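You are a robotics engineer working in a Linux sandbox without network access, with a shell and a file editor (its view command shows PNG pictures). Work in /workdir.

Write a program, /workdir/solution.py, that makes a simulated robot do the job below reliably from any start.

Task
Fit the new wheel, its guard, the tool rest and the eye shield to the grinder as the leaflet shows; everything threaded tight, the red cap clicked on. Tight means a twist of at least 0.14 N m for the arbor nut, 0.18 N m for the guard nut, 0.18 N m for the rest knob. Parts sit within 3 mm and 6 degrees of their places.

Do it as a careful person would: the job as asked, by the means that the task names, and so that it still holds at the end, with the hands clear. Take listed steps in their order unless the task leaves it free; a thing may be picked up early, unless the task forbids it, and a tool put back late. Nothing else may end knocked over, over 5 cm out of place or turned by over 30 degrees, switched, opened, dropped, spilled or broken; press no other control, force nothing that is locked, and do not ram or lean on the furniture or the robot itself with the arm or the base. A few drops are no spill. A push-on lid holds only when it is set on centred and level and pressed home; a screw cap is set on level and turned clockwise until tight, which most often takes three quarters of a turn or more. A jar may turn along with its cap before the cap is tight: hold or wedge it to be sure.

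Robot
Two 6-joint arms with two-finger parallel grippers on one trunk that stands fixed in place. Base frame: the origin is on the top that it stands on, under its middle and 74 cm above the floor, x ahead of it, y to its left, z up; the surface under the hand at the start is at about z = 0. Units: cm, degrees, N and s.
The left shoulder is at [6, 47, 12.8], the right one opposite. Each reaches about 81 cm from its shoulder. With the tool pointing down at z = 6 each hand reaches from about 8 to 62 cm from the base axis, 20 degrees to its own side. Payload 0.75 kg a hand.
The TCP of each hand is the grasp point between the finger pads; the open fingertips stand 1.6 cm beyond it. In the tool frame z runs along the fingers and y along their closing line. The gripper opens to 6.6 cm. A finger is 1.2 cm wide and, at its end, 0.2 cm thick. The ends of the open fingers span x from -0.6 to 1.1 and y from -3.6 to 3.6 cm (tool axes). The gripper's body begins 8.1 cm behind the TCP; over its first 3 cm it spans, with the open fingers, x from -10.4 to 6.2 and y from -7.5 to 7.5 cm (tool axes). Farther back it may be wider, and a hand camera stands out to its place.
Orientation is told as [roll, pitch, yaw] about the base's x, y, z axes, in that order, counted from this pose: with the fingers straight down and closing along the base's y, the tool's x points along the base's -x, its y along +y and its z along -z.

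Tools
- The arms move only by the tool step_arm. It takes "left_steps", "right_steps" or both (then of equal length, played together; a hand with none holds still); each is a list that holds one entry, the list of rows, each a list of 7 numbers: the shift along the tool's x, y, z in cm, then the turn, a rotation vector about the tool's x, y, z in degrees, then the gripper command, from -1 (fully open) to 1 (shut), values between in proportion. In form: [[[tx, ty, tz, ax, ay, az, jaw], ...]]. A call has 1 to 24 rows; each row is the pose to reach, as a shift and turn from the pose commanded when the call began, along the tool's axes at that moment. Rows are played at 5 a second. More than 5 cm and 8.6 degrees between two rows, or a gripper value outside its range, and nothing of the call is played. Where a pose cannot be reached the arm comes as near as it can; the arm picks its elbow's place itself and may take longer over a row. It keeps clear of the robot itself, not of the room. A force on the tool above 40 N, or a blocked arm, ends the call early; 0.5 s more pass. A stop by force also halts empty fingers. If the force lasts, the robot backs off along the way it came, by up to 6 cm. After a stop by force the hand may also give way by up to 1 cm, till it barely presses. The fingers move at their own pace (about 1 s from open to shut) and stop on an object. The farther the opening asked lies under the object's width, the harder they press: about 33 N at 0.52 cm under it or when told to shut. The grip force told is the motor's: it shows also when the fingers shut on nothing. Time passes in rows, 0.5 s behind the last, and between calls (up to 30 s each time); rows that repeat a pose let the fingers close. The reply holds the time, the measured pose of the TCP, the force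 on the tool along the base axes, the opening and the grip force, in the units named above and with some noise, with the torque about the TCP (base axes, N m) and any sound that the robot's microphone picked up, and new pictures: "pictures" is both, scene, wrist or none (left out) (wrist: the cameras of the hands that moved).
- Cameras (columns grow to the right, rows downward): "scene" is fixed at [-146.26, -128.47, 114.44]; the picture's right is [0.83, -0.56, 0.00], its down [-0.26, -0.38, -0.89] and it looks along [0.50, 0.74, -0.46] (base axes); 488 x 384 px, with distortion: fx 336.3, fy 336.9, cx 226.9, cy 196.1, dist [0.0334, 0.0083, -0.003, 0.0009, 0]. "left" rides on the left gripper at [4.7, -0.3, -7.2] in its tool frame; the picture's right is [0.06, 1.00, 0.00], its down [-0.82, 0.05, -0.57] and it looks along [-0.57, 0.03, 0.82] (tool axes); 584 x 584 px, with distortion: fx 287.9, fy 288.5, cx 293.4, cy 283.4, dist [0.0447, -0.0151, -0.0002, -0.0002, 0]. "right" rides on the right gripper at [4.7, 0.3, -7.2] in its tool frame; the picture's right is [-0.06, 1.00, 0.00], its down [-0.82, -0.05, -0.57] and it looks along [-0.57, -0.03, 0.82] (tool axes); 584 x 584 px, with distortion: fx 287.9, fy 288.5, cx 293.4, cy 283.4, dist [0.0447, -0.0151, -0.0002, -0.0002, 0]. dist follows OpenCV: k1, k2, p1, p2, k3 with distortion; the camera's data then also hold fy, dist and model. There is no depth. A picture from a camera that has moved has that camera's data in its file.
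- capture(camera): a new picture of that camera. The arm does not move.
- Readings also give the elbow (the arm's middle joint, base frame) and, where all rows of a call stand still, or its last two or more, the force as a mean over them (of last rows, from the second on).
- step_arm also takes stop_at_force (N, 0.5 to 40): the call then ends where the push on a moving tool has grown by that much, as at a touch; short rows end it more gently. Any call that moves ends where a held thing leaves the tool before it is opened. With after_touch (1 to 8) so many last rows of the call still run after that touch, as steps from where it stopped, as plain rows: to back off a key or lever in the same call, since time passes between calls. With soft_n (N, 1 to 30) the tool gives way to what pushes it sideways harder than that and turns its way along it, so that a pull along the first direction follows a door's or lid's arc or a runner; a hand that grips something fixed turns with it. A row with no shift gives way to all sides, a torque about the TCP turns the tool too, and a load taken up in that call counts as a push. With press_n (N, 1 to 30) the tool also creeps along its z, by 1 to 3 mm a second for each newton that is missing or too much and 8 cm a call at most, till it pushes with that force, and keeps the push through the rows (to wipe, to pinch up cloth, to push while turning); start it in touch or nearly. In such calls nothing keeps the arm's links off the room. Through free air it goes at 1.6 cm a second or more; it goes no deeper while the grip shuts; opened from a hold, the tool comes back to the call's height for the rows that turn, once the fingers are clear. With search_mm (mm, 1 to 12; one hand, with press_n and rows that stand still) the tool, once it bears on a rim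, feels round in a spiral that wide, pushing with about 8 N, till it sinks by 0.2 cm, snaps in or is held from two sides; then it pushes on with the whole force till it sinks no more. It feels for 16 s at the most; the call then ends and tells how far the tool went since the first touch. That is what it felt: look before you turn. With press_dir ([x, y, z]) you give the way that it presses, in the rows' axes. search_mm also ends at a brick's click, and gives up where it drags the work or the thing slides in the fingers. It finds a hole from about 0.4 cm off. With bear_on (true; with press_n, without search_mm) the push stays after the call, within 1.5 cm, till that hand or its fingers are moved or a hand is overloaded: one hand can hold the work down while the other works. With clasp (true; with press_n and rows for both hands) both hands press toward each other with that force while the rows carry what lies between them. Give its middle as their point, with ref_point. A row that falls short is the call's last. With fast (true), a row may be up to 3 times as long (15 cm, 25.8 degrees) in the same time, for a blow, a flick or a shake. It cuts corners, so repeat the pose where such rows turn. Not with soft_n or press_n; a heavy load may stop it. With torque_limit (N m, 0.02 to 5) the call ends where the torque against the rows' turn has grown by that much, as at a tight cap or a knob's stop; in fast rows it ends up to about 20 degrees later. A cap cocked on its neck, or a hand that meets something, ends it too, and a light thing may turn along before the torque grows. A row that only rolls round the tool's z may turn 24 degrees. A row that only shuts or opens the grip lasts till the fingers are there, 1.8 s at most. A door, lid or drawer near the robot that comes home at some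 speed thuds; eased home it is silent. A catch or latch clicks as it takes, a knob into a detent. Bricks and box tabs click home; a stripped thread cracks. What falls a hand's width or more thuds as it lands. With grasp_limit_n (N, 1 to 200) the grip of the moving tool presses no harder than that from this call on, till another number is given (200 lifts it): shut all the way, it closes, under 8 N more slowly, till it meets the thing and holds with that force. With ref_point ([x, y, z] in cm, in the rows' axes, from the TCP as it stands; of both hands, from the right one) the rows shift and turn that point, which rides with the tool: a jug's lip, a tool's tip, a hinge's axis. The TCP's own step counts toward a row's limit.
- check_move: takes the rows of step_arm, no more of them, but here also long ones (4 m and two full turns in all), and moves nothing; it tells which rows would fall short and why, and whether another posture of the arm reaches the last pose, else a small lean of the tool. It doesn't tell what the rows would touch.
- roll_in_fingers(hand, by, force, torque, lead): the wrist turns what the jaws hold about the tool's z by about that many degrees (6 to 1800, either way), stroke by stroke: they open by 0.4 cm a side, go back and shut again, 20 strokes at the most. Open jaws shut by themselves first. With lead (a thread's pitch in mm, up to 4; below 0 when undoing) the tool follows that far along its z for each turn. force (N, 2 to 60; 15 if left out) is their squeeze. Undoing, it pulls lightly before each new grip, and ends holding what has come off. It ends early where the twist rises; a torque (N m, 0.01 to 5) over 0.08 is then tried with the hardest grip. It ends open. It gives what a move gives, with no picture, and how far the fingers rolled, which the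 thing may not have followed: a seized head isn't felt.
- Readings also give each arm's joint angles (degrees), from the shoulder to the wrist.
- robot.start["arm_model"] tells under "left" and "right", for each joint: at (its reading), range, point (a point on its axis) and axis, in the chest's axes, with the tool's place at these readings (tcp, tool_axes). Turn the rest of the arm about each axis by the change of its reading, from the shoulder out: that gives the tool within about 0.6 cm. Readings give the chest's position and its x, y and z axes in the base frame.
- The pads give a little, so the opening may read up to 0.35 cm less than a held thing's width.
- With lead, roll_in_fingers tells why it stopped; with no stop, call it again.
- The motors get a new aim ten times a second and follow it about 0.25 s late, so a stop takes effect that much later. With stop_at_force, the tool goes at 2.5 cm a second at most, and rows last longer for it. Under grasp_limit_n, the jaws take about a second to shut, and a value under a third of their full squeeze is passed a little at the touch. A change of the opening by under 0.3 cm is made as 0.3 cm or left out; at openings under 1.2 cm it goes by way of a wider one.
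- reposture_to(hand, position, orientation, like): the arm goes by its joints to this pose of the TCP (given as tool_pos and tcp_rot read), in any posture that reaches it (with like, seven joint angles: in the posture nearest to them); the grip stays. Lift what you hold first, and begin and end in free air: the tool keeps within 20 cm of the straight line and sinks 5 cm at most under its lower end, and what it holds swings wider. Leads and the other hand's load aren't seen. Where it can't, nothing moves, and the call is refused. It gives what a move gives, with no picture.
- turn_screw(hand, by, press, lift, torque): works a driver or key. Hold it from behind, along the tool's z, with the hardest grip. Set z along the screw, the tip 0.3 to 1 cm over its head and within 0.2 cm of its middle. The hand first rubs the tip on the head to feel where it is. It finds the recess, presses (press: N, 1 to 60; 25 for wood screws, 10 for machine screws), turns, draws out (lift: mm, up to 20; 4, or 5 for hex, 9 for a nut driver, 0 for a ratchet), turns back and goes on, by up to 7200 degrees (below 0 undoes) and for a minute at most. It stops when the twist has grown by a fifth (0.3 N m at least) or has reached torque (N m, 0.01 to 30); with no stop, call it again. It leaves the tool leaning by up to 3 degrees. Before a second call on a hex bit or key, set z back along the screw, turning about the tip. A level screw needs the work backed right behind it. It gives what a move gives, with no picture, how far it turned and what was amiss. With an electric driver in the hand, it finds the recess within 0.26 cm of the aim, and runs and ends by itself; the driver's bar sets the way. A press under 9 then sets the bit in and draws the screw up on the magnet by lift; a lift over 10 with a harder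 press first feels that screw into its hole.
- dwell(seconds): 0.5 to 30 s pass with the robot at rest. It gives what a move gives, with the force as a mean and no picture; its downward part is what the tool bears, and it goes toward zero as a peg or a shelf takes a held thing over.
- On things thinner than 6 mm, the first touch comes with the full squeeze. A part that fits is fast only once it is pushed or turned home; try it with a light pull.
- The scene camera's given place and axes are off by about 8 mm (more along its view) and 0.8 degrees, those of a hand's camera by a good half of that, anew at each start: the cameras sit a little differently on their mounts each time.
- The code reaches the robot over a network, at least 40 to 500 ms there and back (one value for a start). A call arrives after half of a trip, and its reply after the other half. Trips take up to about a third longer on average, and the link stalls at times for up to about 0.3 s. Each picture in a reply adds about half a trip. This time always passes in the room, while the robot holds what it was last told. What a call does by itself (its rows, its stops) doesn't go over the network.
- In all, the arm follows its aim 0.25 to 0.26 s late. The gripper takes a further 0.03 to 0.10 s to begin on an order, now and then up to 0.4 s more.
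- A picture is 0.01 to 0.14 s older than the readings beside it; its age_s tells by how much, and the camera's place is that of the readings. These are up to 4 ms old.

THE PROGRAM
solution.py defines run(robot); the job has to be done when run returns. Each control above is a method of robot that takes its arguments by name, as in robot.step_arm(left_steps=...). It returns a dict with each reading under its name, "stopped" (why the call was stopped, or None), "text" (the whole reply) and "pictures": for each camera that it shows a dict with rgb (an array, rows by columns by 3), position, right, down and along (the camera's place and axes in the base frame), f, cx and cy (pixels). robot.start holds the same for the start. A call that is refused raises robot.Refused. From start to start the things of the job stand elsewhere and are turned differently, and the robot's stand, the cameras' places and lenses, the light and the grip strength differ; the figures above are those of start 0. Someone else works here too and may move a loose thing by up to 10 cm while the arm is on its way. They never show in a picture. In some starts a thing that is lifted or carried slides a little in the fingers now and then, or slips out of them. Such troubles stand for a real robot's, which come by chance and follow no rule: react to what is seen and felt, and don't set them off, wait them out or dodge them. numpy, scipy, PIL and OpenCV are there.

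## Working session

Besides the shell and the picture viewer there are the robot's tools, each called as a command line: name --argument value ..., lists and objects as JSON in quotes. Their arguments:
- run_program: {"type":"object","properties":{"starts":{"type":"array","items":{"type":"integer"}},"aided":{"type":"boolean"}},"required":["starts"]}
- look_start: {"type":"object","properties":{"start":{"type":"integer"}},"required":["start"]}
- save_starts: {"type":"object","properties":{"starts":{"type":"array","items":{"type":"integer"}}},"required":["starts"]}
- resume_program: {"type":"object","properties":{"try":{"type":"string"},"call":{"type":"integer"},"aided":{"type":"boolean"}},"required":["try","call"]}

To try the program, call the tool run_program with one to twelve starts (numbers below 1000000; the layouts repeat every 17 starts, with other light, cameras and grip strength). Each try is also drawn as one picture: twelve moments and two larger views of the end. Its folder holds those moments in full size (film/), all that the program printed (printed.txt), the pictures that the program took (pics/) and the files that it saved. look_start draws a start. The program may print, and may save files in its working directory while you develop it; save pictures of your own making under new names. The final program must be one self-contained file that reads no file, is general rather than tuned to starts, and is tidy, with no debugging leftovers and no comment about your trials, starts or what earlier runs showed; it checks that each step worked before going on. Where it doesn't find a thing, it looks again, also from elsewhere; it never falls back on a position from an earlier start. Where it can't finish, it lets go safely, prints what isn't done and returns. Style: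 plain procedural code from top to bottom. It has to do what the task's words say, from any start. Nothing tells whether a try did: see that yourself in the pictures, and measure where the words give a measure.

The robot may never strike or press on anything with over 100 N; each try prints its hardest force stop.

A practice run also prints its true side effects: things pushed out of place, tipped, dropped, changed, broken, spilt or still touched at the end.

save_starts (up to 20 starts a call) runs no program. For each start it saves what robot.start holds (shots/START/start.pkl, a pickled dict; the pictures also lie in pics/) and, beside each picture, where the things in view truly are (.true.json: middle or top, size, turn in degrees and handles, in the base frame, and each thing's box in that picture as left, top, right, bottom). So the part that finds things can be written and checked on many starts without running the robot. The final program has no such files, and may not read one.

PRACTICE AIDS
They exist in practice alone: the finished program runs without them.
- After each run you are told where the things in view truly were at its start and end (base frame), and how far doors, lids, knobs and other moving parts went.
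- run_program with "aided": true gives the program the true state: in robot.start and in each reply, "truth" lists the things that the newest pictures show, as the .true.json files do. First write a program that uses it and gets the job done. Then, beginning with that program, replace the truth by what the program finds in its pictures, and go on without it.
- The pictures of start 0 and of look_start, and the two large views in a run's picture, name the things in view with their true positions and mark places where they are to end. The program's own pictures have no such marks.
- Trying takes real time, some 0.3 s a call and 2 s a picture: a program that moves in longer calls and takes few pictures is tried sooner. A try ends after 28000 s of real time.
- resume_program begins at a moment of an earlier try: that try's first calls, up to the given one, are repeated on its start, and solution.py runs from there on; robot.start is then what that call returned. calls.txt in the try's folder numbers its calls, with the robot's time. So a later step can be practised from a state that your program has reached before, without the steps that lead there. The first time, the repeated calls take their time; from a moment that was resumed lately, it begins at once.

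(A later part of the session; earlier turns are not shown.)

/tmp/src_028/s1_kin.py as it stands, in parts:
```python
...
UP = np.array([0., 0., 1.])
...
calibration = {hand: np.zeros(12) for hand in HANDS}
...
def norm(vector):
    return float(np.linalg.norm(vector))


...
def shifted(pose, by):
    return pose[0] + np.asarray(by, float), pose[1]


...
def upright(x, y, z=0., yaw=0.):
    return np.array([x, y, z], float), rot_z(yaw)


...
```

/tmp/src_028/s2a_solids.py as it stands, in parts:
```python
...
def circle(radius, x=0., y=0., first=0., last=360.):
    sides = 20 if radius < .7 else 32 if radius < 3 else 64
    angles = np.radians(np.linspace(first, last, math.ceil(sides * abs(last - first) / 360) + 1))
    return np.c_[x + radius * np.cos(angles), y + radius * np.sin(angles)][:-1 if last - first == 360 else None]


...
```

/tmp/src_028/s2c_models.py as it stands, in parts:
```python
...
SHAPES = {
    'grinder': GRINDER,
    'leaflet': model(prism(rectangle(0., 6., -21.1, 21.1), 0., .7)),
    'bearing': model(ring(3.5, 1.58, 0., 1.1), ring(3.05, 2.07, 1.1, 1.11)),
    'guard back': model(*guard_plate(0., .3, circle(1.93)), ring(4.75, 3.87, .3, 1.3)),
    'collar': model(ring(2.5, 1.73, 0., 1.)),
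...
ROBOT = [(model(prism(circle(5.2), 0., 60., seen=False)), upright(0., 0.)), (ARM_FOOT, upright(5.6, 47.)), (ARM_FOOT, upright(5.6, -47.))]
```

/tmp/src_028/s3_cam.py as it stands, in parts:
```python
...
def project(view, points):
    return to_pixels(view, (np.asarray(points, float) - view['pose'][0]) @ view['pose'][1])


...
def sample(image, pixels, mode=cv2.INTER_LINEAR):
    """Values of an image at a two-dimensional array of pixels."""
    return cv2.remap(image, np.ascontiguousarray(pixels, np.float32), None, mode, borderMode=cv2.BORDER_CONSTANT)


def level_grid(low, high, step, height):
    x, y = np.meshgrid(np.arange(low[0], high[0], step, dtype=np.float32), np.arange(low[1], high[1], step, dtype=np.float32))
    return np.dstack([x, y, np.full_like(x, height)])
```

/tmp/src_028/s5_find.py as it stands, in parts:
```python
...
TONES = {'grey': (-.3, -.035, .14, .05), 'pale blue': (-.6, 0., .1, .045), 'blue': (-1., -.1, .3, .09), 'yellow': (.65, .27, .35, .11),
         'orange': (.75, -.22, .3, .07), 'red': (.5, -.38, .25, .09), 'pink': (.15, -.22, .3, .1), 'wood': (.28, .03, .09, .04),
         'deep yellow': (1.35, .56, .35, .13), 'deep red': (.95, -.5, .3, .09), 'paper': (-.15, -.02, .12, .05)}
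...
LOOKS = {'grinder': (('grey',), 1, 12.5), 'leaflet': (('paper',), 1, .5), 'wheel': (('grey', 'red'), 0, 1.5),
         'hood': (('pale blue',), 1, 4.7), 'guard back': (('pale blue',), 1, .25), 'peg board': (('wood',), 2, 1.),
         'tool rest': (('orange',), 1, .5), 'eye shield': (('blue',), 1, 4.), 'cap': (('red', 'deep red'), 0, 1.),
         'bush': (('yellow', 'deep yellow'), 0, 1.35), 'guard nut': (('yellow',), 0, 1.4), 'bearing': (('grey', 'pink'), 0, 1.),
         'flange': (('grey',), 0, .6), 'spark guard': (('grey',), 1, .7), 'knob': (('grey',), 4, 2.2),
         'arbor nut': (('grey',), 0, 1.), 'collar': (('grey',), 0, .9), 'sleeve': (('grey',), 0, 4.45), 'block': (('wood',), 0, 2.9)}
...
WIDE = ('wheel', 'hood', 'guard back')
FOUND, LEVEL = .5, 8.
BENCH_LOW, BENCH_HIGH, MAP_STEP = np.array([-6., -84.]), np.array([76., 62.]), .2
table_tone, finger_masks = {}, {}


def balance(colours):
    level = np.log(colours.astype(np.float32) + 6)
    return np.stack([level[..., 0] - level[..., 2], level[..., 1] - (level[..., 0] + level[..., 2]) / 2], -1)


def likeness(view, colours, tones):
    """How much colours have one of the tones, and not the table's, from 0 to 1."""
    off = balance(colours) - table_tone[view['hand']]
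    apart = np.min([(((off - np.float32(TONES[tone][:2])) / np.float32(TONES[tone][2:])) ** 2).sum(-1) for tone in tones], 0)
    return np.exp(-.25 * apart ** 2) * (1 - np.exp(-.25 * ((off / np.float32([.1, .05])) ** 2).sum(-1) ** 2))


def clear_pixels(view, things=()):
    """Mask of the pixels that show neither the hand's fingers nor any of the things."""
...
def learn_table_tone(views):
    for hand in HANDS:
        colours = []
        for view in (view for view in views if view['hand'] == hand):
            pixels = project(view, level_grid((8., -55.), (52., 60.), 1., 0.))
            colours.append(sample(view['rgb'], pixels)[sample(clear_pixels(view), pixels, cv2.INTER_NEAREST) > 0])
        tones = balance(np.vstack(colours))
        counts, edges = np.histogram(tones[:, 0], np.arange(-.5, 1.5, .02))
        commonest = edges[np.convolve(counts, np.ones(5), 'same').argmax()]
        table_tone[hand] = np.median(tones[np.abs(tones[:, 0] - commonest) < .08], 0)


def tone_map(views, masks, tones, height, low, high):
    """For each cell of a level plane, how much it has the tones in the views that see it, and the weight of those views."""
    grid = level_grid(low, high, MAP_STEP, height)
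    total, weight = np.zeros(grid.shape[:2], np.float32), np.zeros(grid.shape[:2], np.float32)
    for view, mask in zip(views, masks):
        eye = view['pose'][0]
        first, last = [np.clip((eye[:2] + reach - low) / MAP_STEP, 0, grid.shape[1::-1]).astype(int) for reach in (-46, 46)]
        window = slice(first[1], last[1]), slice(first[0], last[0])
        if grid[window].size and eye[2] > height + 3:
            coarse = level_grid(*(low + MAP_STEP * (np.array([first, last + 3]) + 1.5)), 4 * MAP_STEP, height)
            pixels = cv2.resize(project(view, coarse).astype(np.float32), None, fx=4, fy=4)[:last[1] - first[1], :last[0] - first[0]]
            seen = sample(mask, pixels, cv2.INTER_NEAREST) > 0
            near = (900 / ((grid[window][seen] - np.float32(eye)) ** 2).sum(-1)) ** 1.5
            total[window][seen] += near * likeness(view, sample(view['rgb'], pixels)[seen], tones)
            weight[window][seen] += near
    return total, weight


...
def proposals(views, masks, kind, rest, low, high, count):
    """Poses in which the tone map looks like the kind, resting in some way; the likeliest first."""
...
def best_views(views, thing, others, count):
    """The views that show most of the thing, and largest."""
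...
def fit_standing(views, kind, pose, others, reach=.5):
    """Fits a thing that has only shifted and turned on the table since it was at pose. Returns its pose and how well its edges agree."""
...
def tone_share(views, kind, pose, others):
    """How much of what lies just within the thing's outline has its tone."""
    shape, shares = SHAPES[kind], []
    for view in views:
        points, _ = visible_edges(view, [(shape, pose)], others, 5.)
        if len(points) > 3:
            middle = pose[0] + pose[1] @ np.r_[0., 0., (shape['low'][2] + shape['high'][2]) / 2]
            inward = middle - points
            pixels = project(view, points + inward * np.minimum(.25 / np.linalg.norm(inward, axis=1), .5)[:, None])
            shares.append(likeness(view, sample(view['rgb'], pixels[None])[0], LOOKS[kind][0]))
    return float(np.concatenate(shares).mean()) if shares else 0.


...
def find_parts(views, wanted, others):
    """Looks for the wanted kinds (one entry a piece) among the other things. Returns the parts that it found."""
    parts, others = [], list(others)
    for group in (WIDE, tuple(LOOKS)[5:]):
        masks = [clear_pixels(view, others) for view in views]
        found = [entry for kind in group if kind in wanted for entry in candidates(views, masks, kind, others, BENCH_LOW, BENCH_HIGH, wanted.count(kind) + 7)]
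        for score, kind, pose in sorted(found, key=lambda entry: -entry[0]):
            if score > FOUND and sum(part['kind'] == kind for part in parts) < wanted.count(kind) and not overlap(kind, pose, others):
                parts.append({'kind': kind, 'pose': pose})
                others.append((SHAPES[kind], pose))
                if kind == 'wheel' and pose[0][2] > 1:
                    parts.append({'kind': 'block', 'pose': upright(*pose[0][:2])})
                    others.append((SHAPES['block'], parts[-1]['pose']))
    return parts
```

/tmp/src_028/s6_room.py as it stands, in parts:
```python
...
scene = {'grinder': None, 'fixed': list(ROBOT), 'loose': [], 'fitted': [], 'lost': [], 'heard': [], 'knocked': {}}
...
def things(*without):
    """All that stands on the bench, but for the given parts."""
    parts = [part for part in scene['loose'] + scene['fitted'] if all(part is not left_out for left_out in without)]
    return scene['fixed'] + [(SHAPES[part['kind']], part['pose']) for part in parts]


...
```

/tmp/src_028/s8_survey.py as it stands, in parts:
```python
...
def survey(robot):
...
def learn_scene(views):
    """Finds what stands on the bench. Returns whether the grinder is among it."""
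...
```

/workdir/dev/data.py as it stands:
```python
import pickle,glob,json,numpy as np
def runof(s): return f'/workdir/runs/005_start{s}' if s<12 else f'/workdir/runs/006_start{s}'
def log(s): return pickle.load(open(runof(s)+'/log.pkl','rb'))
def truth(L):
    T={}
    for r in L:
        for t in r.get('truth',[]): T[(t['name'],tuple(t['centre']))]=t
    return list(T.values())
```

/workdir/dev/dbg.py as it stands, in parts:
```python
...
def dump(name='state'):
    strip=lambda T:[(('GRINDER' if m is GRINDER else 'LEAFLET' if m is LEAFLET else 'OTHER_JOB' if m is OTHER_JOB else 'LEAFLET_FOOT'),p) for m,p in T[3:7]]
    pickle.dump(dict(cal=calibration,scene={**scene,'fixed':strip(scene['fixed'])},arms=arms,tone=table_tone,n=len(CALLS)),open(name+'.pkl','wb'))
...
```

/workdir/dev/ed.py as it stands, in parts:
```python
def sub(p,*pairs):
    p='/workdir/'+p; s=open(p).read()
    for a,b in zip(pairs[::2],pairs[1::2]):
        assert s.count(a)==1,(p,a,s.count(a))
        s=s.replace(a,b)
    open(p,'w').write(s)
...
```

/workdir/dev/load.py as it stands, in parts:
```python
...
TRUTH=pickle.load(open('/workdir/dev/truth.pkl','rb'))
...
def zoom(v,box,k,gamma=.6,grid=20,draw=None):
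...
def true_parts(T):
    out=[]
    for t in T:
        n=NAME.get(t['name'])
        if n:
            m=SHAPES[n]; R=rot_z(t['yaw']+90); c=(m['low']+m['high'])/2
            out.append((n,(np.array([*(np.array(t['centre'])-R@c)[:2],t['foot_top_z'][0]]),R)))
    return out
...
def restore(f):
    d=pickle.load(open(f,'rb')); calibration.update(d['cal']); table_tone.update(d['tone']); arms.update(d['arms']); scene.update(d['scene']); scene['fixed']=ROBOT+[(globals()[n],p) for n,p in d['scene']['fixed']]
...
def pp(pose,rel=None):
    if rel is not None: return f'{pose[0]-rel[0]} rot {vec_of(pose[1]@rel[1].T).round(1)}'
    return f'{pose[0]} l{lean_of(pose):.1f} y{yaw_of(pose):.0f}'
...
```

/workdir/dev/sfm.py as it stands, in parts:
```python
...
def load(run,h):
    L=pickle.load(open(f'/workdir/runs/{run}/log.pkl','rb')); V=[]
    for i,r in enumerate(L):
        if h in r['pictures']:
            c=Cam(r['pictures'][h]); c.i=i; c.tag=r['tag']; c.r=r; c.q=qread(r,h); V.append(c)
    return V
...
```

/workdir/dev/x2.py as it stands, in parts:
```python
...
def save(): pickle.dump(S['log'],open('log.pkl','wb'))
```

```bash
cd /workdir && cat > /tmp/a.py <<'E'
exec(open('/workdir/dev/load.py').read())
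restore('/workdir/runs/029_start1100/scene041.pkl')
print([(p['kind'],pp(p['pose'])) for p in scene['loose']])
print('grinder',pp(scene['grinder']), table_tone)
d=pickle.load(open('/workdir/runs/029_start1100/search041.pkl','rb'))
S=pickle.load(open('/workdir/runs/029_start1100/search028.pkl','rb'))
pose=upright(2.2,31.0)
ims=[]
V=d['views']+best_views(S['views'],(SHAPES['bearing'],pose),things(),5)
for v in V:
    c=project(v,pose[0]+.5*UP); print(v['hand'],v['pose'][0],c)
    ims.append(zoom(v,(c[0]-50,c[1]-50,c[0]+50,c[1]+50),3,.7,0))
while len(ims)%4: ims.append(ims[0]*0)
cv2.imwrite('/tmp/a.png',np.vstack([np.hstack([cv2.resize(i,(300,300)) for i in ims[k:k+4]]) for k in range(0,len(ims),4)]))
E
python /tmp/a.py; sed -n '/^def proposals/,/^def starting_turns/p' src/s5_find.py
```

```text
[('guard back', '[43.18 27.97 -0.  ] l0.0 y-176'), ('wheel', '[37.49 44.2   3.  ] l0.0 y-0'), ('block', '[37.49 44.2   0.  ] l0.0 y0'), ('hood', '[ 31.5  -15.02  -0.  ] l0.0 y-10'), ('cap', '[18.1  19.68  0.  ] l0.0 y-0'), ('arbor nut', '[45.64 12.73 -0.  ] l0.0 y0'), ('eye shield', '[23.8  19.76 -0.  ] l0.0 y145'), ('flange', '[28.15 34.34 -0.  ] l0.0 y0'), ('tool rest', '[17.78 -0.21  0.  ] l0.0 y87'), ('knob', '[24.4   8.29  0.  ] l0.0 y34'), ('collar', '[17.89 35.37  0.  ] l0.0 y0'), ('guard nut', '[ 30.5  -46.93  -0.  ] l0.0 y-0'), ('sleeve', '[ 10.12 -22.62   0.  ] l0.0 y0'), ('bush', '[13.75 24.74  0.  ] l0.0 y-0'), ('guard nut', '[ 25.05 -33.17   0.  ] l0.0 y-0'), ('spark guard', '[8.09 5.39 0.  ] l0.0 y-56'), ('sleeve', '[ 42.   -29.92  -0.  ] l0.0 y-0'), ('peg board', '[ 30.88 -34.62  -0.  ] l0.0 y180'), ('sleeve', '[ 39.92 -39.39  -0.  ] l0.0 y0'), ('guard nut', '[ 21.04 -13.46   0.  ] l0.0 y-0')]
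grinder [34.44  3.02 -0.  ] l0.0 y-0 {'left': array([0.46, 0.06], dtype=float32), 'right': array([0.55, 0.06], dtype=float32)}
left [19.09 23.   27.98] [209.85 309.11]
left [11.56 33.74 28.13] [214.8  218.78]
left [-1.25 32.53 28.08] [313.52 184.1 ]
left [21.7  29.63 34.76] [147.18 153.94]
right [ 20.9  -30.18  34.47] [197.84 391.51]
def proposals(views, masks, kind, rest, low, high, count):
    """Poses in which the tone map looks like the kind, resting in some way; the likeliest first."""
    (tones, repeats, _), (height, outlines) = LOOKS[kind], footprint(kind, rest)
    size = math.ceil(max(np.linalg.norm(loops[0], axis=1).max() for loops in outlines) / MAP_STEP) + 5
    total, weight = tone_map(views, masks, tones, height, low, high)
    found, chosen = [], []
    for yaw in np.arange(0., 360., 20.) if is_aslant(rest) else np.arange(0., 360. / repeats, 10.) if 0 < repeats < 3 else (0.,):
        within, without = [cv2.filter2D(total, -1, stencil, borderType=cv2.BORDER_CONSTANT)
                           / (cv2.filter2D(weight, -1, stencil, borderType=cv2.BORDER_CONSTANT) + .1) for stencil in stencils_of(outlines, yaw, size)]
        score = within - .8 * without
        rows, columns = np.nonzero((score >= cv2.dilate(score, np.ones((7, 7), np.uint8))) & (score > .12))
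        found += [(score[row, column], *(low + MAP_STEP * np.array([column, row])), yaw) for row, column in zip(rows, columns)]
    for _, x, y, yaw in sorted(found, reverse=True):
        if len(chosen) < count and all(math.hypot(x - other[0], y - other[1]) > 1. or abs(wrap(yaw - other[2])) > 15 for other in chosen):
            chosen.append((x, y, yaw))
    return [compose(upright(x, y, 0., yaw), rest) for x, y, yaw in chosen]


def best_views(views, thing, others, count):
    """The views that show most of the thing, and largest."""
    shape, (origin, axes) = thing
    points = origin + shape['edges'][::len(shape['edges']) // 24, :3] @ axes.T
    worth = []
    for view in views:
        shown = in_picture(view, project(view, points))
        if shown.any():
            shown[shown] = ~behind_fingers(view, points[shown]) & ~hidden_by(others, points[shown], view['pose'][0])
        worth.append(shown.mean() ** 2 / norm(origin - view['pose'][0]) if shown.mean() > .25 else 0.)
    return [views[i] for i in np.argsort(worth)[::-1][:count] if worth[i] > 0]


def starting_turns(kind, pose):
```

View /tmp/a.png

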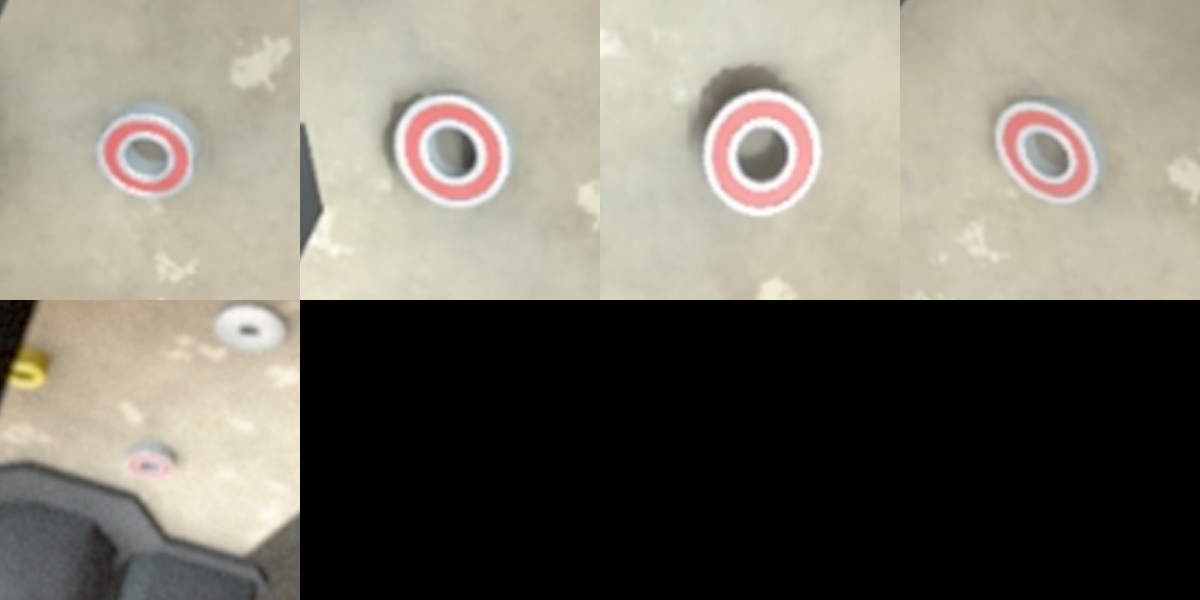

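```bash
cd /workdir && cat >> /tmp/a.py <<'E'
for v in V:
    for r in (1.25,1.65,2.3,3.):
        px=project(v,pose[0]+np.c_[circle(r),np.full(len(circle(r)),1.1 if r<2 else 0)]); col=sample(v['rgb'],px[None])[0]
        print(v['hand'],r,np.median(col,0),np.median(balance(col)-table_tone[v['hand']],0),'grey',likeness(v,col,('grey',)).mean().round(2),'pink',likeness(v,col,('pink',)).mean().round(2),'red',likeness(v,col,('red',)).mean().round(2))
views=d['views']; masks=[clear_pixels(v,things()) for v in views]
print([pp(p) for p in proposals(views,masks,'bearing',upright(0,0),np.array([-16,0.]),np.array([28,44.]),8)])
p,a=fit_standing(views,'bearing',pose,things()); print(pp(p),a,tone_share(views,'bearing',p,things()))
ims=[]
for VV in (S['views'],views):
  for tones in (('grey','pink'),('grey',),('pink',)):
    t,w=tone_map(VV,[clear_pixels(v,things()) for v in VV],tones,1.,np.array([-6.,-10.]),np.array([54.,62.])); ims.append((255*t/(w+.1)).astype(np.uint8)[::-1])
cv2.imwrite('/tmp/b.png',np.vstack([np.hstack(ims[:3]),np.hstack(ims[3:])]))
cv2.imwrite('/tmp/c.png',np.hstack([bgr(v) for v in views]))
E
python /tmp/a.py | tail -23
```

```text
right [ 20.9  -30.18  34.47] [197.84 391.51]
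left 1.25 [207. 107. 107.] [ 0.17 -0.37] grey 0.0 pink 0.29 red 0.45
left 1.65 [196.  170.5 172. ] [-0.38 -0.08] grey 0.43 pink 0.16 red 0.0
left 2.3 [154.5 152.5 133. ] [-0.31 -0.  ] grey 0.78 pink 0.03 red 0.0
left 3.0 [164. 162. 140.] [-0.3 -0. ] grey 0.95 pink 0.0 red 0.0
left 1.25 [229.  128.  127.5] [ 0.07 -0.32] grey 0.0 pink 0.51 red 0.3
left 1.65 [216.  185.  173.5] [-0.41 -0.05] grey 0.45 pink 0.21 red 0.0
left 2.3 [166.5 163.5 142.5] [-0.33 -0.01] grey 0.94 pink 0.0 red 0.0
left 3.0 [181. 180. 160.] [-0.33 -0.  ] grey 0.94 pink 0.0 red 0.0
left 1.25 [238.  154.  154.5] [-0.06 -0.26] grey 0.0 pink 0.69 red 0.04
left 1.65 [225.5 165.5 159. ] [-0.37 -0.06] grey 0.52 pink 0.23 red 0.0
left 2.3 [176.5 176.  155.5] [-0.32 -0.01] grey 0.97 pink 0.0 red 0.0
left 3.0 [191. 186. 165.] [-0.33 -0.01] grey 0.95 pink 0.0 red 0.0
left 1.25 [208.5 119.5 118. ] [ 0.06 -0.3 ] grey 0.0 pink 0.61 red 0.29
left 1.65 [203.  177.  167.5] [-0.35 -0.06] grey 0.55 pink 0.17 red 0.0
left 2.3 [159.5 153.5 132. ] [-0.28 -0.01] grey 0.97 pink 0.0 red 0.0
left 3.0 [173.  166.5 143. ] [-0.27 -0.01] grey 0.96 pink 0.0 red 0.0
right 1.25 [205.5 177.  174. ] [-0.41 -0.11] grey 0.15 pink 0.05 red 0.0
right 1.65 [191.5 176.  172.5] [-0.38 -0.07] grey 0.33 pink 0.05 red 0.0
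right 2.3 [201.  187.  164.5] [-0.34 -0.01] grey 0.75 pink 0.01 red 0.0
right 3.0 [209.  191.  168.5] [-0.33 -0.01] grey 0.79 pink 0.02 red 0.0
['[2.6 1.4 0. ] l0.0 y0', '[1.2 3.6 0. ] l0.0 y0', '[-2.2  3.6  0. ] l0.0 y0', '[-4.   1.4  0. ] l0.0 y0', '[-12.2   1.4   0. ] l0.0 y0', '[13.4 37.   0. ] l0.0 y0', '[ 3.4 34.4  0. ] l0.0 y0', '[ 2.  27.8  0. ] l0.0 y0']
[ 2.39 31.1   0.  ] l0.0 y0 0.7082832748047772 0.44435006380081177
```

View /tmp/b.png

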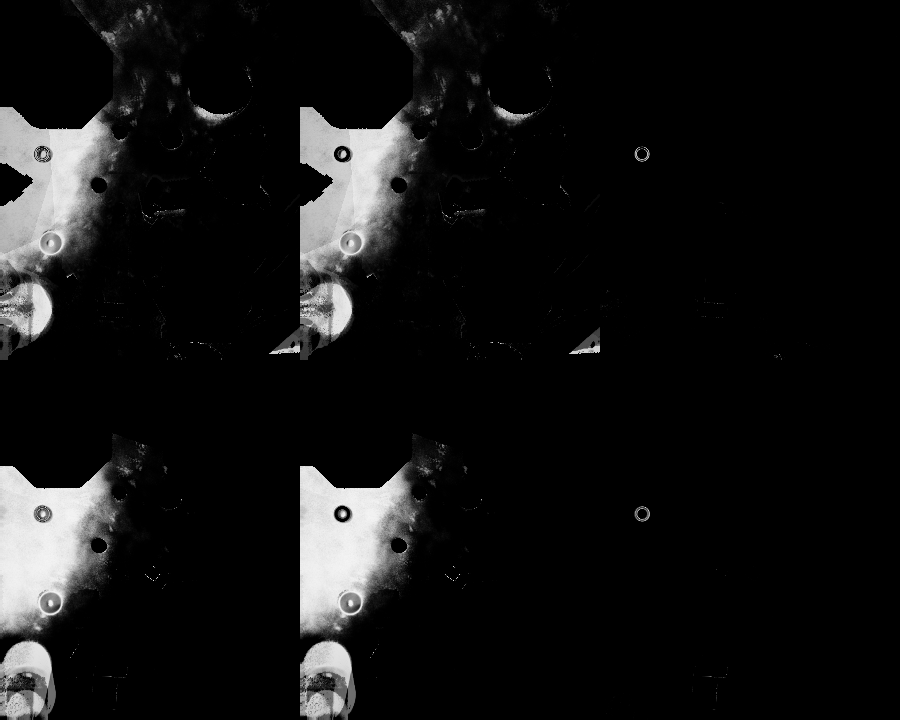

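View /tmp/c.png

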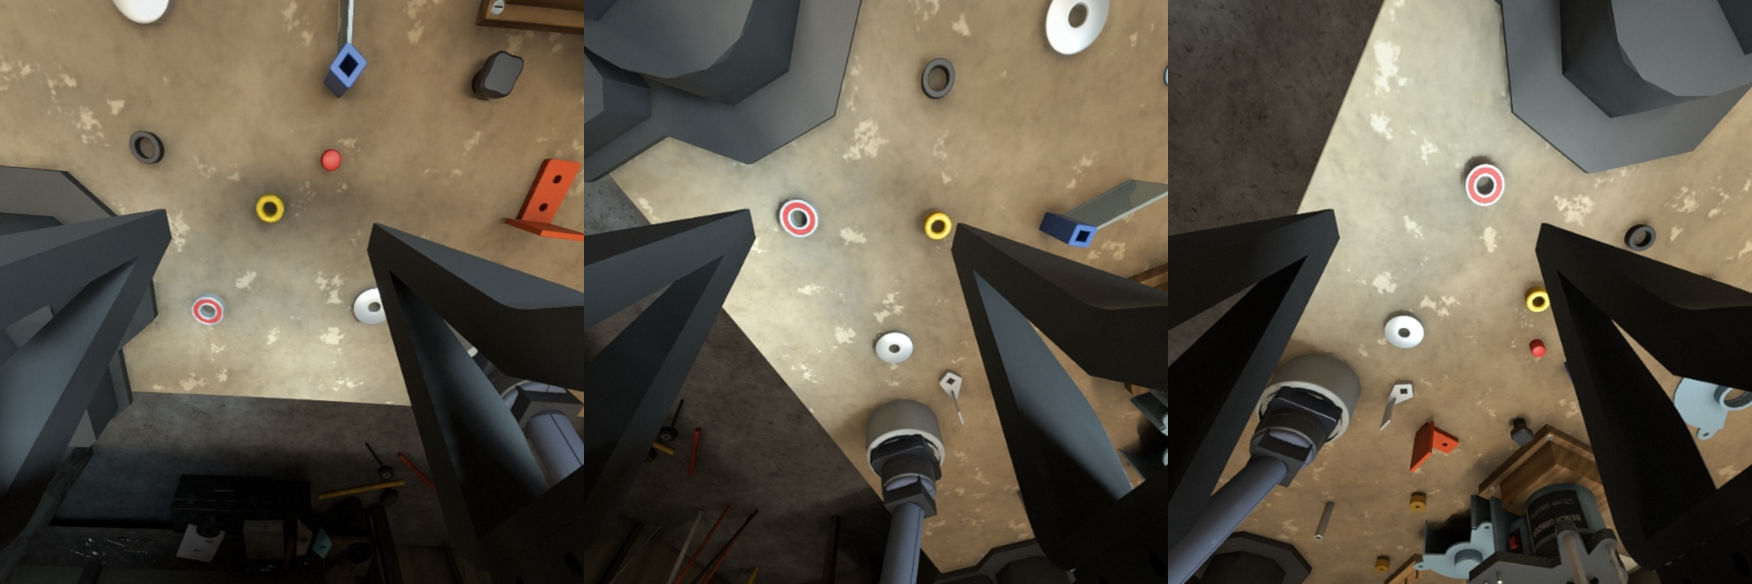

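```bash
cd /workdir && ls runs/*/survey.pkl | wc -l; ls runs/*/survey.pkl | sed 's/runs.//;s/.survey.pkl//' | tr '\n' ' '; grep -n "survey" src/s8_survey.py src/t1_job.py | grep DBG; cat dev/detect_all.py | head -60; nproc; free -g | head -2; ls shots | tr '\n' ' '
```

```text
104
010_start0 010_start1 015_start0 015_start1 015_start3 015_start5 016_start0 016_start1 016_start3 016_start5 016_start6 018_start0 018_start1 018_start10 018_start11 018_start2 018_start3 018_start4 018_start5 018_start6 018_start7 018_start8 018_start9 019_start0 019_start1 019_start10 019_start11 019_start2 019_start3 019_start4 019_start5 019_start6 019_start7 019_start8 019_start9 020_start0 020_start1 020_start11 020_start12 020_start13 020_start14 020_start15 020_start16 020_start3 020_start4 020_start7 020_start8 021_start102 021_start104 021_start106 021_start107 021_start108 021_start110 021_start111 021_start112 022_start106 022_start107 022_start108 022_start110 022_start111 022_start115 022_start117 022_start118 023_start1000 023_start1001 023_start1002 023_start1003 023_start1004 023_start1005 023_start1006 023_start1007 023_start1008 023_start1009 023_start1010 023_start1011 025_start1012 025_start1013 025_start1014 025_start1015 025_start1016 025_start1017 025_start1018 025_start1020 025_start1021 025_start1023 025_start1026 025_start1027 026_start1037 026_start1038 026_start1039 026_start1040 026_start1041 026_start1042 026_start1045 026_start1048 026_start1052 026_start1053 026_start1057 026_start1062 027_start1018 027_start1027 027_start1048 027_start1052 029_start1100 src/s8_survey.py:43:    keepviews('survey', views)  # DBG
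exec(open('/workdir/dev/load.py').read())
for s in map(int,sys.argv[1:]):
    usecal(s); finger_masks.clear(); V=views_of(loadlog(s))[-24:] if s not in (12,15) else [v for v in views_of(loadlog(s)) if v['tag'] not in ('jaw','other')][-24:]
    scene.update(fixed=list(ROBOT),loose=[]); ok=learn_scene(V); T=aligned(s); out=[]
    for n,q in T:
        c=[p for p in scene['loose'] if p['kind']==n and norm(p['pose'][0]-q[0])<1.]
        if not c: out.append(f'MISS {n} {q[0].round()}')
    out+=[f"FALSE {p['kind']} {p['pose'][0].round()}" for p in scene['loose'] if not any(n==p['kind'] and norm(p['pose'][0]-q[0])<1. for n,q in T)]
    print(s,len(V),len(scene['fixed']),*out,sep=' | ',flush=True)
2
               total        used        free      shared  buff/cache   available
Mem:               3           0           3           0           0           3
0 1 10 11 12 13 14 15 16 2 3 4 5 6 7 8 9 
```

```bash
cd /workdir && cat > /tmp/f.py <<'E'
exec(open('/workdir/dev/load.py').read())
R={}
for f in sorted(glob.glob('/workdir/runs/*/survey.pkl')):
    d=os.path.dirname(f)
    if os.path.exists(d+'/state.pkl'): R[int(d.split('start')[1])]=d
pickle.dump(R,open('/tmp/R.pkl','wb'))
ims=[]
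for s,d in sorted(R.items()):
    st=pickle.load(open(d+'/state.pkl','rb')); table_tone.update(st['tone']); finger_masks.clear()
    V=pickle.load(open(d+'/survey.pkl','rb'))['views']
    grid=level_grid((-8,-80),(72,70),1.,0.); st_=[]
    for v in V:
        px=project(v,grid); ok=(sample(clear_pixels(v,ROBOT),px,cv2.INTER_NEAREST)>0)&(np.linalg.norm(grid-v['pose'][0],axis=-1)<62)
        b=balance(sample(cv2.GaussianBlur(v['rgb'],(0,0),1.5),px))-table_tone[v['hand']]
        st_.append(np.where(ok,b[...,0],np.nan))
    import warnings; warnings.simplefilter('ignore')
    m=np.nanmedian(st_,0); im=cv2.applyColorMap(np.clip(128+np.nan_to_num(m)*320,0,255).astype(np.uint8),cv2.COLORMAP_JET); im[np.isnan(m)]=0
    im=np.ascontiguousarray(im.transpose(1,0,2)[::-1,::-1]); cv2.putText(im,f"{s} {len(st['scene']['fixed'])}",(2,10),0,.35,(255,255,255),1); ims.append(im)
while len(ims)%8: ims.append(ims[0]*0)
cv2.imwrite('/tmp/a.png',cv2.resize(np.vstack([np.hstack(ims[k:k+8]) for k in range(0,len(ims),8)]),None,fx=1.4,fy=1.4))
print(len(R))
E
time python /tmp/f.py
```

```text
65
real	0m31.745s
user	0m55.398s
sys	0m1.405s
```

View /tmp/a.png

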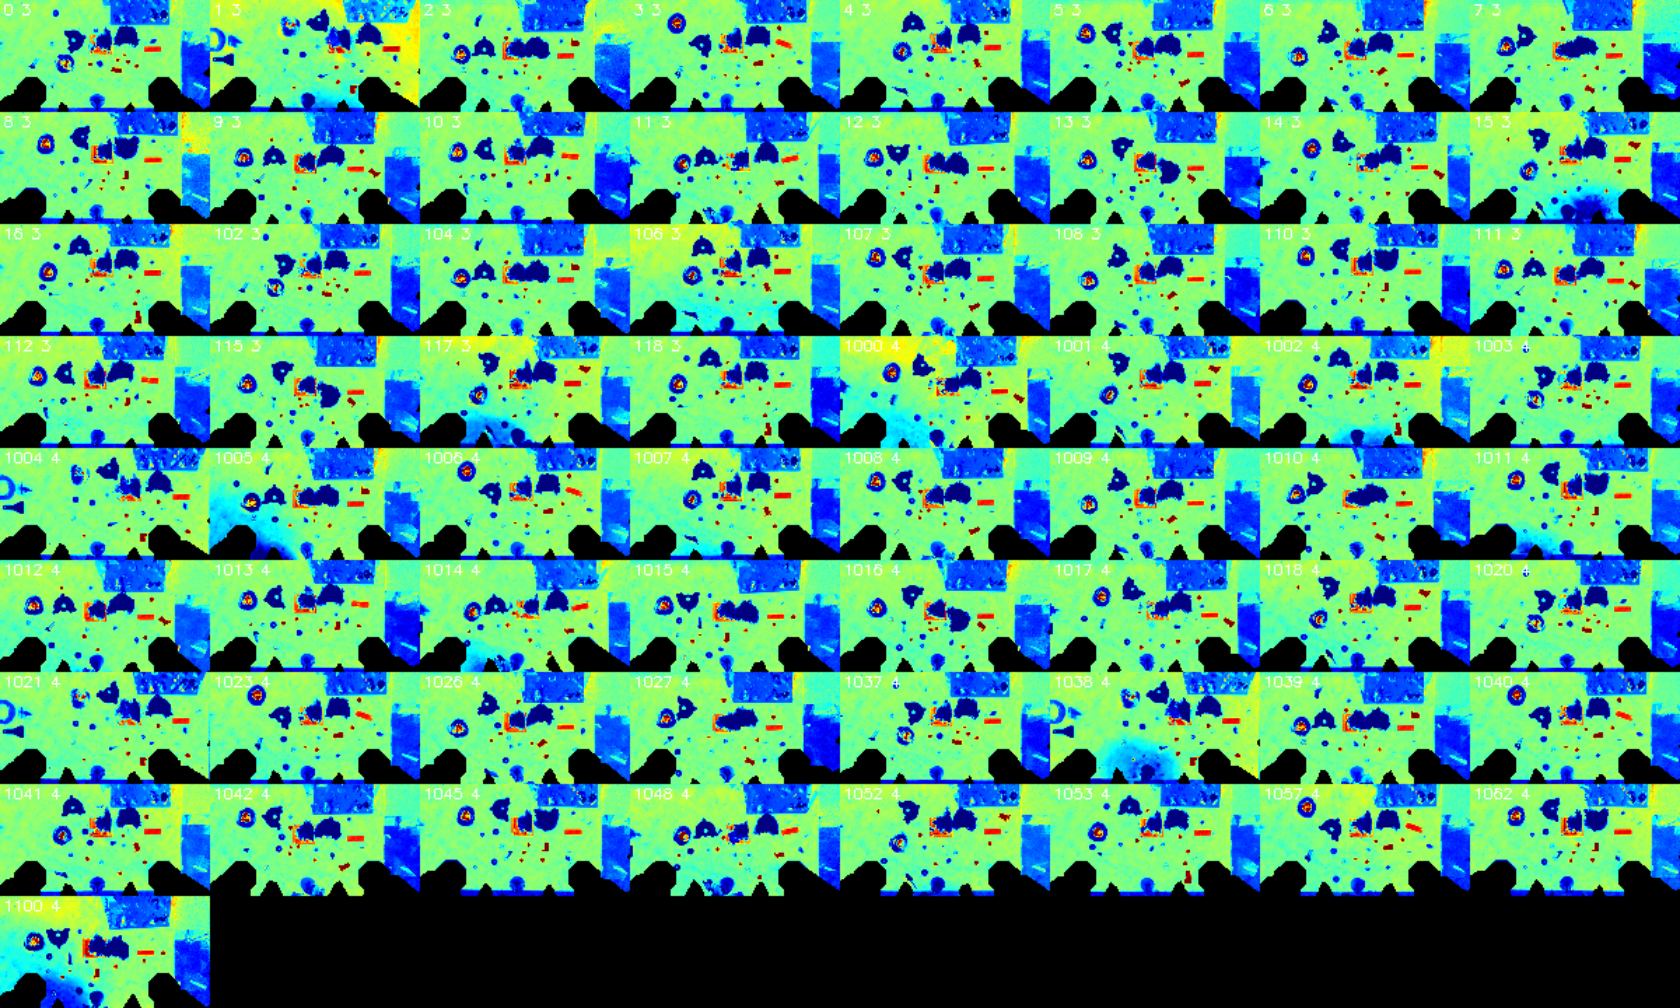

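```bash
cd /workdir && grep -n "likeness(\|learn_table_tone\|table_tone" src/*.py && python - <<'E'
exec(open('dev/ed.py').read())
sub('src/s5_find.py',
"""BENCH_LOW, BENCH_HIGH, MAP_STEP = np.array([-6., -84.]), np.array([76., 62.]), .2
table_tone, finger_masks = {}, {}
""",
"""BENCH_LOW, BENCH_HIGH, MAP_STEP, TINT_STEP = np.array([-6., -84.]), np.array([76., 62.]), .2, 2.
# The table's tone in each hand's camera, and a map of how the light tints it from place to place.
table_tone, finger_masks = {}, {}
""",
'''def likeness(view, colours, tones):
    """How much colours have one of the tones, and not the table's, from 0 to 1."""
    off = balance(colours) - table_tone[view['hand']]
    apart = np.min([(((off - np.float32(TONES[tone][:2])) / np.float32(TONES[tone][2:])) ** 2).sum(-1) for tone in tones], 0)
    return np.exp(-.25 * apart ** 2) * (1 - np.exp(-.25 * ((off / np.float32([.1, .05])) ** 2).sum(-1) ** 2))
''',
'''def tint_at(points):
    """The light's tint at a two-dimensional array of points."""
    return sample(table_tone['tint'], (points[..., :2] - BENCH_LOW) / TINT_STEP + 2)


def likeness(view, colours, tints, tones):
    """How much colours have one of the tones, and not the table's, from 0 to 1. Shining parts may not take on the light's tint."""
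    off = balance(colours) - table_tone[view['hand']]
    apart = np.min([(((seen - np.float32(TONES[tone][:2])) / np.float32(TONES[tone][2:])) ** 2).sum(-1) for tone in tones for seen in (off, off - tints)], 0)
    return np.exp(-.25 * apart ** 2) * (1 - np.exp(-.25 * (((off - tints) / np.float32([.1, .05])) ** 2).sum(-1) ** 2))
''',
"""        table_tone[hand] = np.median(tones[np.abs(tones[:, 0] - commonest) < .08], 0)
""",
'''        table_tone[hand] = np.median(tones[np.abs(tones[:, 0] - commonest) < .08], 0)
    table_tone['tint'] = np.zeros((1, 1, 2), np.float32)


def learn_tint(views, masks, reach):
    """Takes the middle tone within so many cells of each place as the light's tint there."""
    grid, layers = level_grid(BENCH_LOW - 2 * TINT_STEP, BENCH_HIGH + 2 * TINT_STEP, TINT_STEP, 0.), []
    for view, mask in zip(views, masks):
        pixels = project(view, grid)
        off = balance(sample(cv2.blur(view['rgb'], (3, 3)), pixels)) - table_tone[view['hand']]
        bare = (sample(mask, pixels, cv2.INTER_NEAREST) > 0) & (np.abs(off - (-.15, 0.)) < (.37, .09)).all(-1)
        layers.append(np.where((bare & (np.linalg.norm(grid - view['pose'][0], axis=-1) < 65))[..., None], off, np.nan))
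    cells = np.pad(np.ma.median(np.ma.masked_invalid(layers), 0).filled(np.nan), ((reach, reach), (reach, reach), (0, 0)), constant_values=np.nan)
    around = np.lib.stride_tricks.sliding_window_view(cells, (2 * reach + 1, 2 * reach + 1), (0, 1)).reshape(*grid.shape[:2], 2, -1)
    table_tone['tint'] = np.nanmedian(np.pad(around, ((0, 0), (0, 0), (0, 0), (0, 3))), -1).astype(np.float32)
''',
"""    total, weight = np.zeros(grid.shape[:2], np.float32), np.zeros(grid.shape[:2], np.float32)
""","""    total, weight, tints = np.zeros(grid.shape[:2], np.float32), np.zeros(grid.shape[:2], np.float32), tint_at(grid)
""",
"likeness(view, sample(view['rgb'], pixels)[seen], tones)","likeness(view, sample(view['rgb'], pixels)[seen], tints[window][seen], tones)",
"likeness(view, sample(view['rgb'], pixels[None])[0], LOOKS[kind][0])","likeness(view, sample(view['rgb'], pixels[None]), tint_at(points[None]), LOOKS[kind][0])[0]",
"""    for group in (WIDE, tuple(LOOKS)[5:]):
        masks = [clear_pixels(view, others) for view in views]
""","""    for group, reach in ((WIDE, 6), (tuple(LOOKS)[5:], 3)):
        masks = [clear_pixels(view, others) for view in views]
        learn_tint(views, masks, reach)
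""")
E
cat > /tmp/g.py <<'E'
exec(open('/workdir/dev/load.py').read())
R=pickle.load(open('/tmp/R.pkl','rb'))
def score(loose,T,g):
    T=[(n,shifted(q,g)) for n,q in T if n!='block']; out=[]
    for n,q in T:
        if not [p for p in loose if p['kind']==n and norm((p['pose'][0]-q[0])[:2])<2.]: out.append(f'MISS {n} {q[0][:2].round()}')
    out+=[f"FALSE {p['kind']} {p['pose'][0][:2].round()}" for p in loose if p['kind']!='block' and not any(n==p['kind'] and norm((p['pose'][0]-q[0])[:2])<2. for n,q in T)]
    return out
for s in map(int,sys.argv[1:]):
    d=R[s]; st=pickle.load(open(d+'/state.pkl','rb')); calibration.update(st['cal']); finger_masks.clear(); t=time.time()
    V=pickle.load(open(d+'/survey.pkl','rb'))['views']
    scene.update(fixed=list(ROBOT),loose=[]); ok=learn_scene(V); T=true_parts(TRUTH[s%17]); g=np.array([-.6,0,0])
    print(s,round(time.time()-t),len(scene['fixed']),'NEW',score(scene['loose'],T,g),'OLD',score(st['scene']['loose'],T,g),flush=True)
    np.save(f'/tmp/tint{s}.npy',table_tone['tint'])
E
export OMP_NUM_THREADS=1 OPENBLAS_NUM_THREADS=1; (python /tmp/g.py 1100 15 117 1000 1011 & python /tmp/g.py 1005 1038 1 1002 1014; wait)
```

```text
src/s5_find.py:20:table_tone, finger_masks = {}, {}
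src/s5_find.py:28:def likeness(view, colours, tones):
src/s5_find.py:30:    off = balance(colours) - table_tone[view['hand']]
src/s5_find.py:53:def learn_table_tone(views):
src/s5_find.py:62:        table_tone[hand] = np.median(tones[np.abs(tones[:, 0] - commonest) < .08], 0)
src/s5_find.py:78:            total[window][seen] += near * likeness(view, sample(view['rgb'], pixels)[seen], tones)
src/s5_find.py:180:            shares.append(likeness(view, sample(view['rgb'], pixels[None])[0], LOOKS[kind][0]))
src/s8_survey.py:44:    learn_table_tone(views)
1100 42 7 NEW [] OLD ['MISS bearing [ 2. 31.]', 'MISS flange [ 4. 13.]']
1005 47 7 NEW [] OLD []
15 48 7 NEW [] OLD []
1038 48 7 NEW [] OLD []
117 45 7 NEW [] OLD []
1 50 7 NEW [] OLD []
1000 56 7 NEW [] OLD []
1002 45 7 NEW [] OLD []
1014 49 7 NEW [] OLD []
1011 54 7 NEW [] OLD []
```

```bash
cd /workdir && export OMP_NUM_THREADS=1 OPENBLAS_NUM_THREADS=1; (python /tmp/g.py 1001 1003 1004 1006 1007 1008 1009 1010 1012 1013 1015 1016 & python /tmp/g.py 106 1017 1018 1020 1021 1023 1026 1027 1037 1039 1048 1057; wait) > /tmp/g.out 2>&1 ; cat /tmp/g.out; python - <<'E'
import numpy as np,cv2,glob
ims=[]
for f in sorted(glob.glob('/tmp/tint*.npy')):
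    m=np.load(f)[...,0]; im=cv2.applyColorMap(np.clip(128+m*320,0,255).astype(np.uint8),cv2.COLORMAP_JET); im=cv2.resize(np.ascontiguousarray(im.transpose(1,0,2)[::-1,::-1]),None,fx=2,fy=2); cv2.putText(im,f[9:-4],(2,10),0,.35,(0,0,0),1); ims.append(im)
while len(ims)%7: ims.append(ims[0]*0)
cv2.imwrite('/tmp/a.png',np.vstack([np.hstack(ims[k:k+7]) for k in range(0,len(ims),7)]))
E
```

```text
Still running in the background as job /tmp/bash_jobs.1000/176bb76e0276 (pid 14493).
```

```bash
cat /tmp/g.out
```

```text
106 51 7 NEW [] OLD []
1001 54 7 NEW [] OLD []
1017 48 7 NEW [] OLD []
1003 51 7 NEW [] OLD []
1018 49 7 NEW [] OLD []
1004 47 7 NEW [] OLD []
1020 49 7 NEW [] OLD []
1006 52 7 NEW [] OLD []
1021 52 7 NEW [] OLD []
1007 51 7 NEW [] OLD []
1023 52 7 NEW [] OLD []
1008 55 7 NEW [] OLD []
1026 43 7 NEW [] OLD []
1009 41 7 NEW [] OLD []
1027 51 7 NEW ['FALSE peg board [ 32. -34.]'] OLD ['FALSE peg board [ 32. -34.]']
1010 50 7 NEW ['FALSE peg board [ 32. -34.]'] OLD ['FALSE peg board [ 32. -34.]']
1037 52 7 NEW [] OLD []
1012 52 7 NEW [] OLD []
1039 56 7 NEW [] OLD []
1013 55 7 NEW [] OLD []
1048 53 7 NEW [] OLD []
1015 55 7 NEW [] OLD []
1016 43 7 NEW ['FALSE cap [15. 19.]'] OLD ['FALSE cap [15. 19.]']
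1057 53 7 NEW [] OLD []
```

View /tmp/a.png

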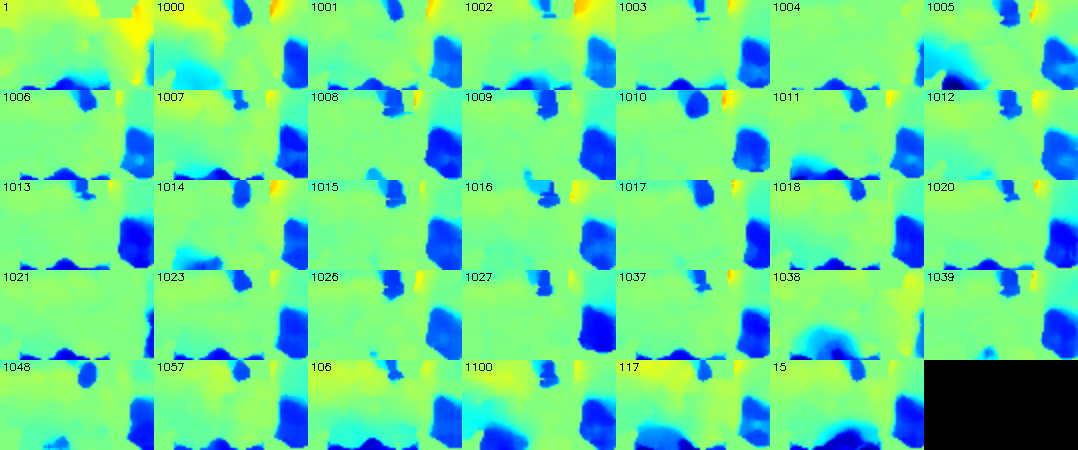

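save_starts --starts '[2000,2001,2002,2003,2004,2005,2006,2007,2008,2009,2010,2011,2012,2013,2014,2015,2016,2017,2018,2019]'

```text
shots/2000: start.pkl, pics/000_scene.true.json, pics/000_right.true.json, pics/000_left.true.json
shots/2001: start.pkl, pics/000_scene.true.json, pics/000_right.true.json, pics/000_left.true.json
shots/2002: start.pkl, pics/000_scene.true.json, pics/000_right.true.json, pics/000_left.true.json
shots/2003: start.pkl, pics/000_scene.true.json, pics/000_right.true.json, pics/000_left.true.json
shots/2004: start.pkl, pics/000_scene.true.json, pics/000_right.true.json, pics/000_left.true.json
shots/2005: start.pkl, pics/000_scene.true.json, pics/000_right.true.json, pics/000_left.true.json
shots/2006: start.pkl, pics/000_scene.true.json, pics/000_right.true.json, pics/000_left.true.json
shots/2007: start.pkl, pics/000_scene.true.json, pics/000_right.true.json, pics/000_left.true.json
shots/2008: start.pkl, pics/000_scene.true.json, pics/000_right.true.json, pics/000_left.true.json
shots/2009: start.pkl, pics/000_scene.true.json, pics/000_right.true.json, pics/000_left.true.json
shots/2010: start.pkl, pics/000_scene.true.json, pics/000_right.true.json, pics/000_left.true.json
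shots/2011: start.pkl, pics/000_scene.true.json, pics/000_right.true.json, pics/000_left.true.json
shots/2012: start.pkl, pics/000_scene.true.json, pics/000_right.true.json, pics/000_left.true.json
shots/2013: start.pkl, pics/000_scene.true.json, pics/000_right.true.json, pics/000_left.true.json
shots/2014: start.pkl, pics/000_scene.true.json, pics/000_right.true.json, pics/000_left.true.json
shots/2015: start.pkl, pics/000_scene.true.json, pics/000_right.true.json, pics/000_left.true.json
shots/2016: start.pkl, pics/000_scene.true.json, pics/000_right.true.json, pics/000_left.true.json
shots/2017: start.pkl, pics/000_scene.true.json, pics/000_right.true.json, pics/000_left.true.json
shots/2018: start.pkl, pics/000_scene.true.json, pics/000_right.true.json, pics/000_left.true.json
shots/2019: start.pkl, pics/000_scene.true.json, pics/000_right.true.json, pics/000_left.true.json
```

```bash
ls /workdir/shots/2000 /workdir/shots/2000/pics
```

```text
/workdir/shots/2000:
pics
start.pkl

/workdir/shots/2000/pics:
000_left.json
000_left.png
000_left.true.json
000_right.json
000_right.png
000_right.true.json
000_scene.json
000_scene.png
000_scene.true.json
```

save_starts --starts '[2020,2021,2022,2023,2024,2025,2026,2027,2028,2029,2030,2031,2032,2033,2034,2035,2036,2037,2038,2039]'

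```text
shots/2020: start.pkl, pics/000_scene.true.json, pics/000_right.true.json, pics/000_left.true.json
shots/2021: start.pkl, pics/000_scene.true.json, pics/000_right.true.json, pics/000_left.true.json
shots/2022: start.pkl, pics/000_scene.true.json, pics/000_right.true.json, pics/000_left.true.json
shots/2023: start.pkl, pics/000_scene.true.json, pics/000_right.true.json, pics/000_left.true.json
shots/2024: start.pkl, pics/000_scene.true.json, pics/000_right.true.json, pics/000_left.true.json
shots/2025: start.pkl, pics/000_scene.true.json, pics/000_right.true.json, pics/000_left.true.json
shots/2026: start.pkl, pics/000_scene.true.json, pics/000_right.true.json, pics/000_left.true.json
shots/2027: start.pkl, pics/000_scene.true.json, pics/000_right.true.json, pics/000_left.true.json
shots/2028: start.pkl, pics/000_scene.true.json, pics/000_right.true.json, pics/000_left.true.json
shots/2029: start.pkl, pics/000_scene.true.json, pics/000_right.true.json, pics/000_left.true.json
shots/2030: start.pkl, pics/000_scene.true.json, pics/000_right.true.json, pics/000_left.true.json
shots/2031: start.pkl, pics/000_scene.true.json, pics/000_right.true.json, pics/000_left.true.json
shots/2032: start.pkl, pics/000_scene.true.json, pics/000_right.true.json, pics/000_left.true.json
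shots/2033: start.pkl, pics/000_scene.true.json, pics/000_right.true.json, pics/000_left.true.json
shots/2034: start.pkl, pics/000_scene.true.json, pics/000_right.true.json, pics/000_left.true.json
shots/2035: start.pkl, pics/000_scene.true.json, pics/000_right.true.json, pics/000_left.true.json
shots/2036: start.pkl, pics/000_scene.true.json, pics/000_right.true.json, pics/000_left.true.json
shots/2037: start.pkl, pics/000_scene.true.json, pics/000_right.true.json, pics/000_left.true.json
shots/2038: start.pkl, pics/000_scene.true.json, pics/000_right.true.json, pics/000_left.true.json
shots/2039: start.pkl, pics/000_scene.true.json, pics/000_right.true.json, pics/000_left.true.json
```

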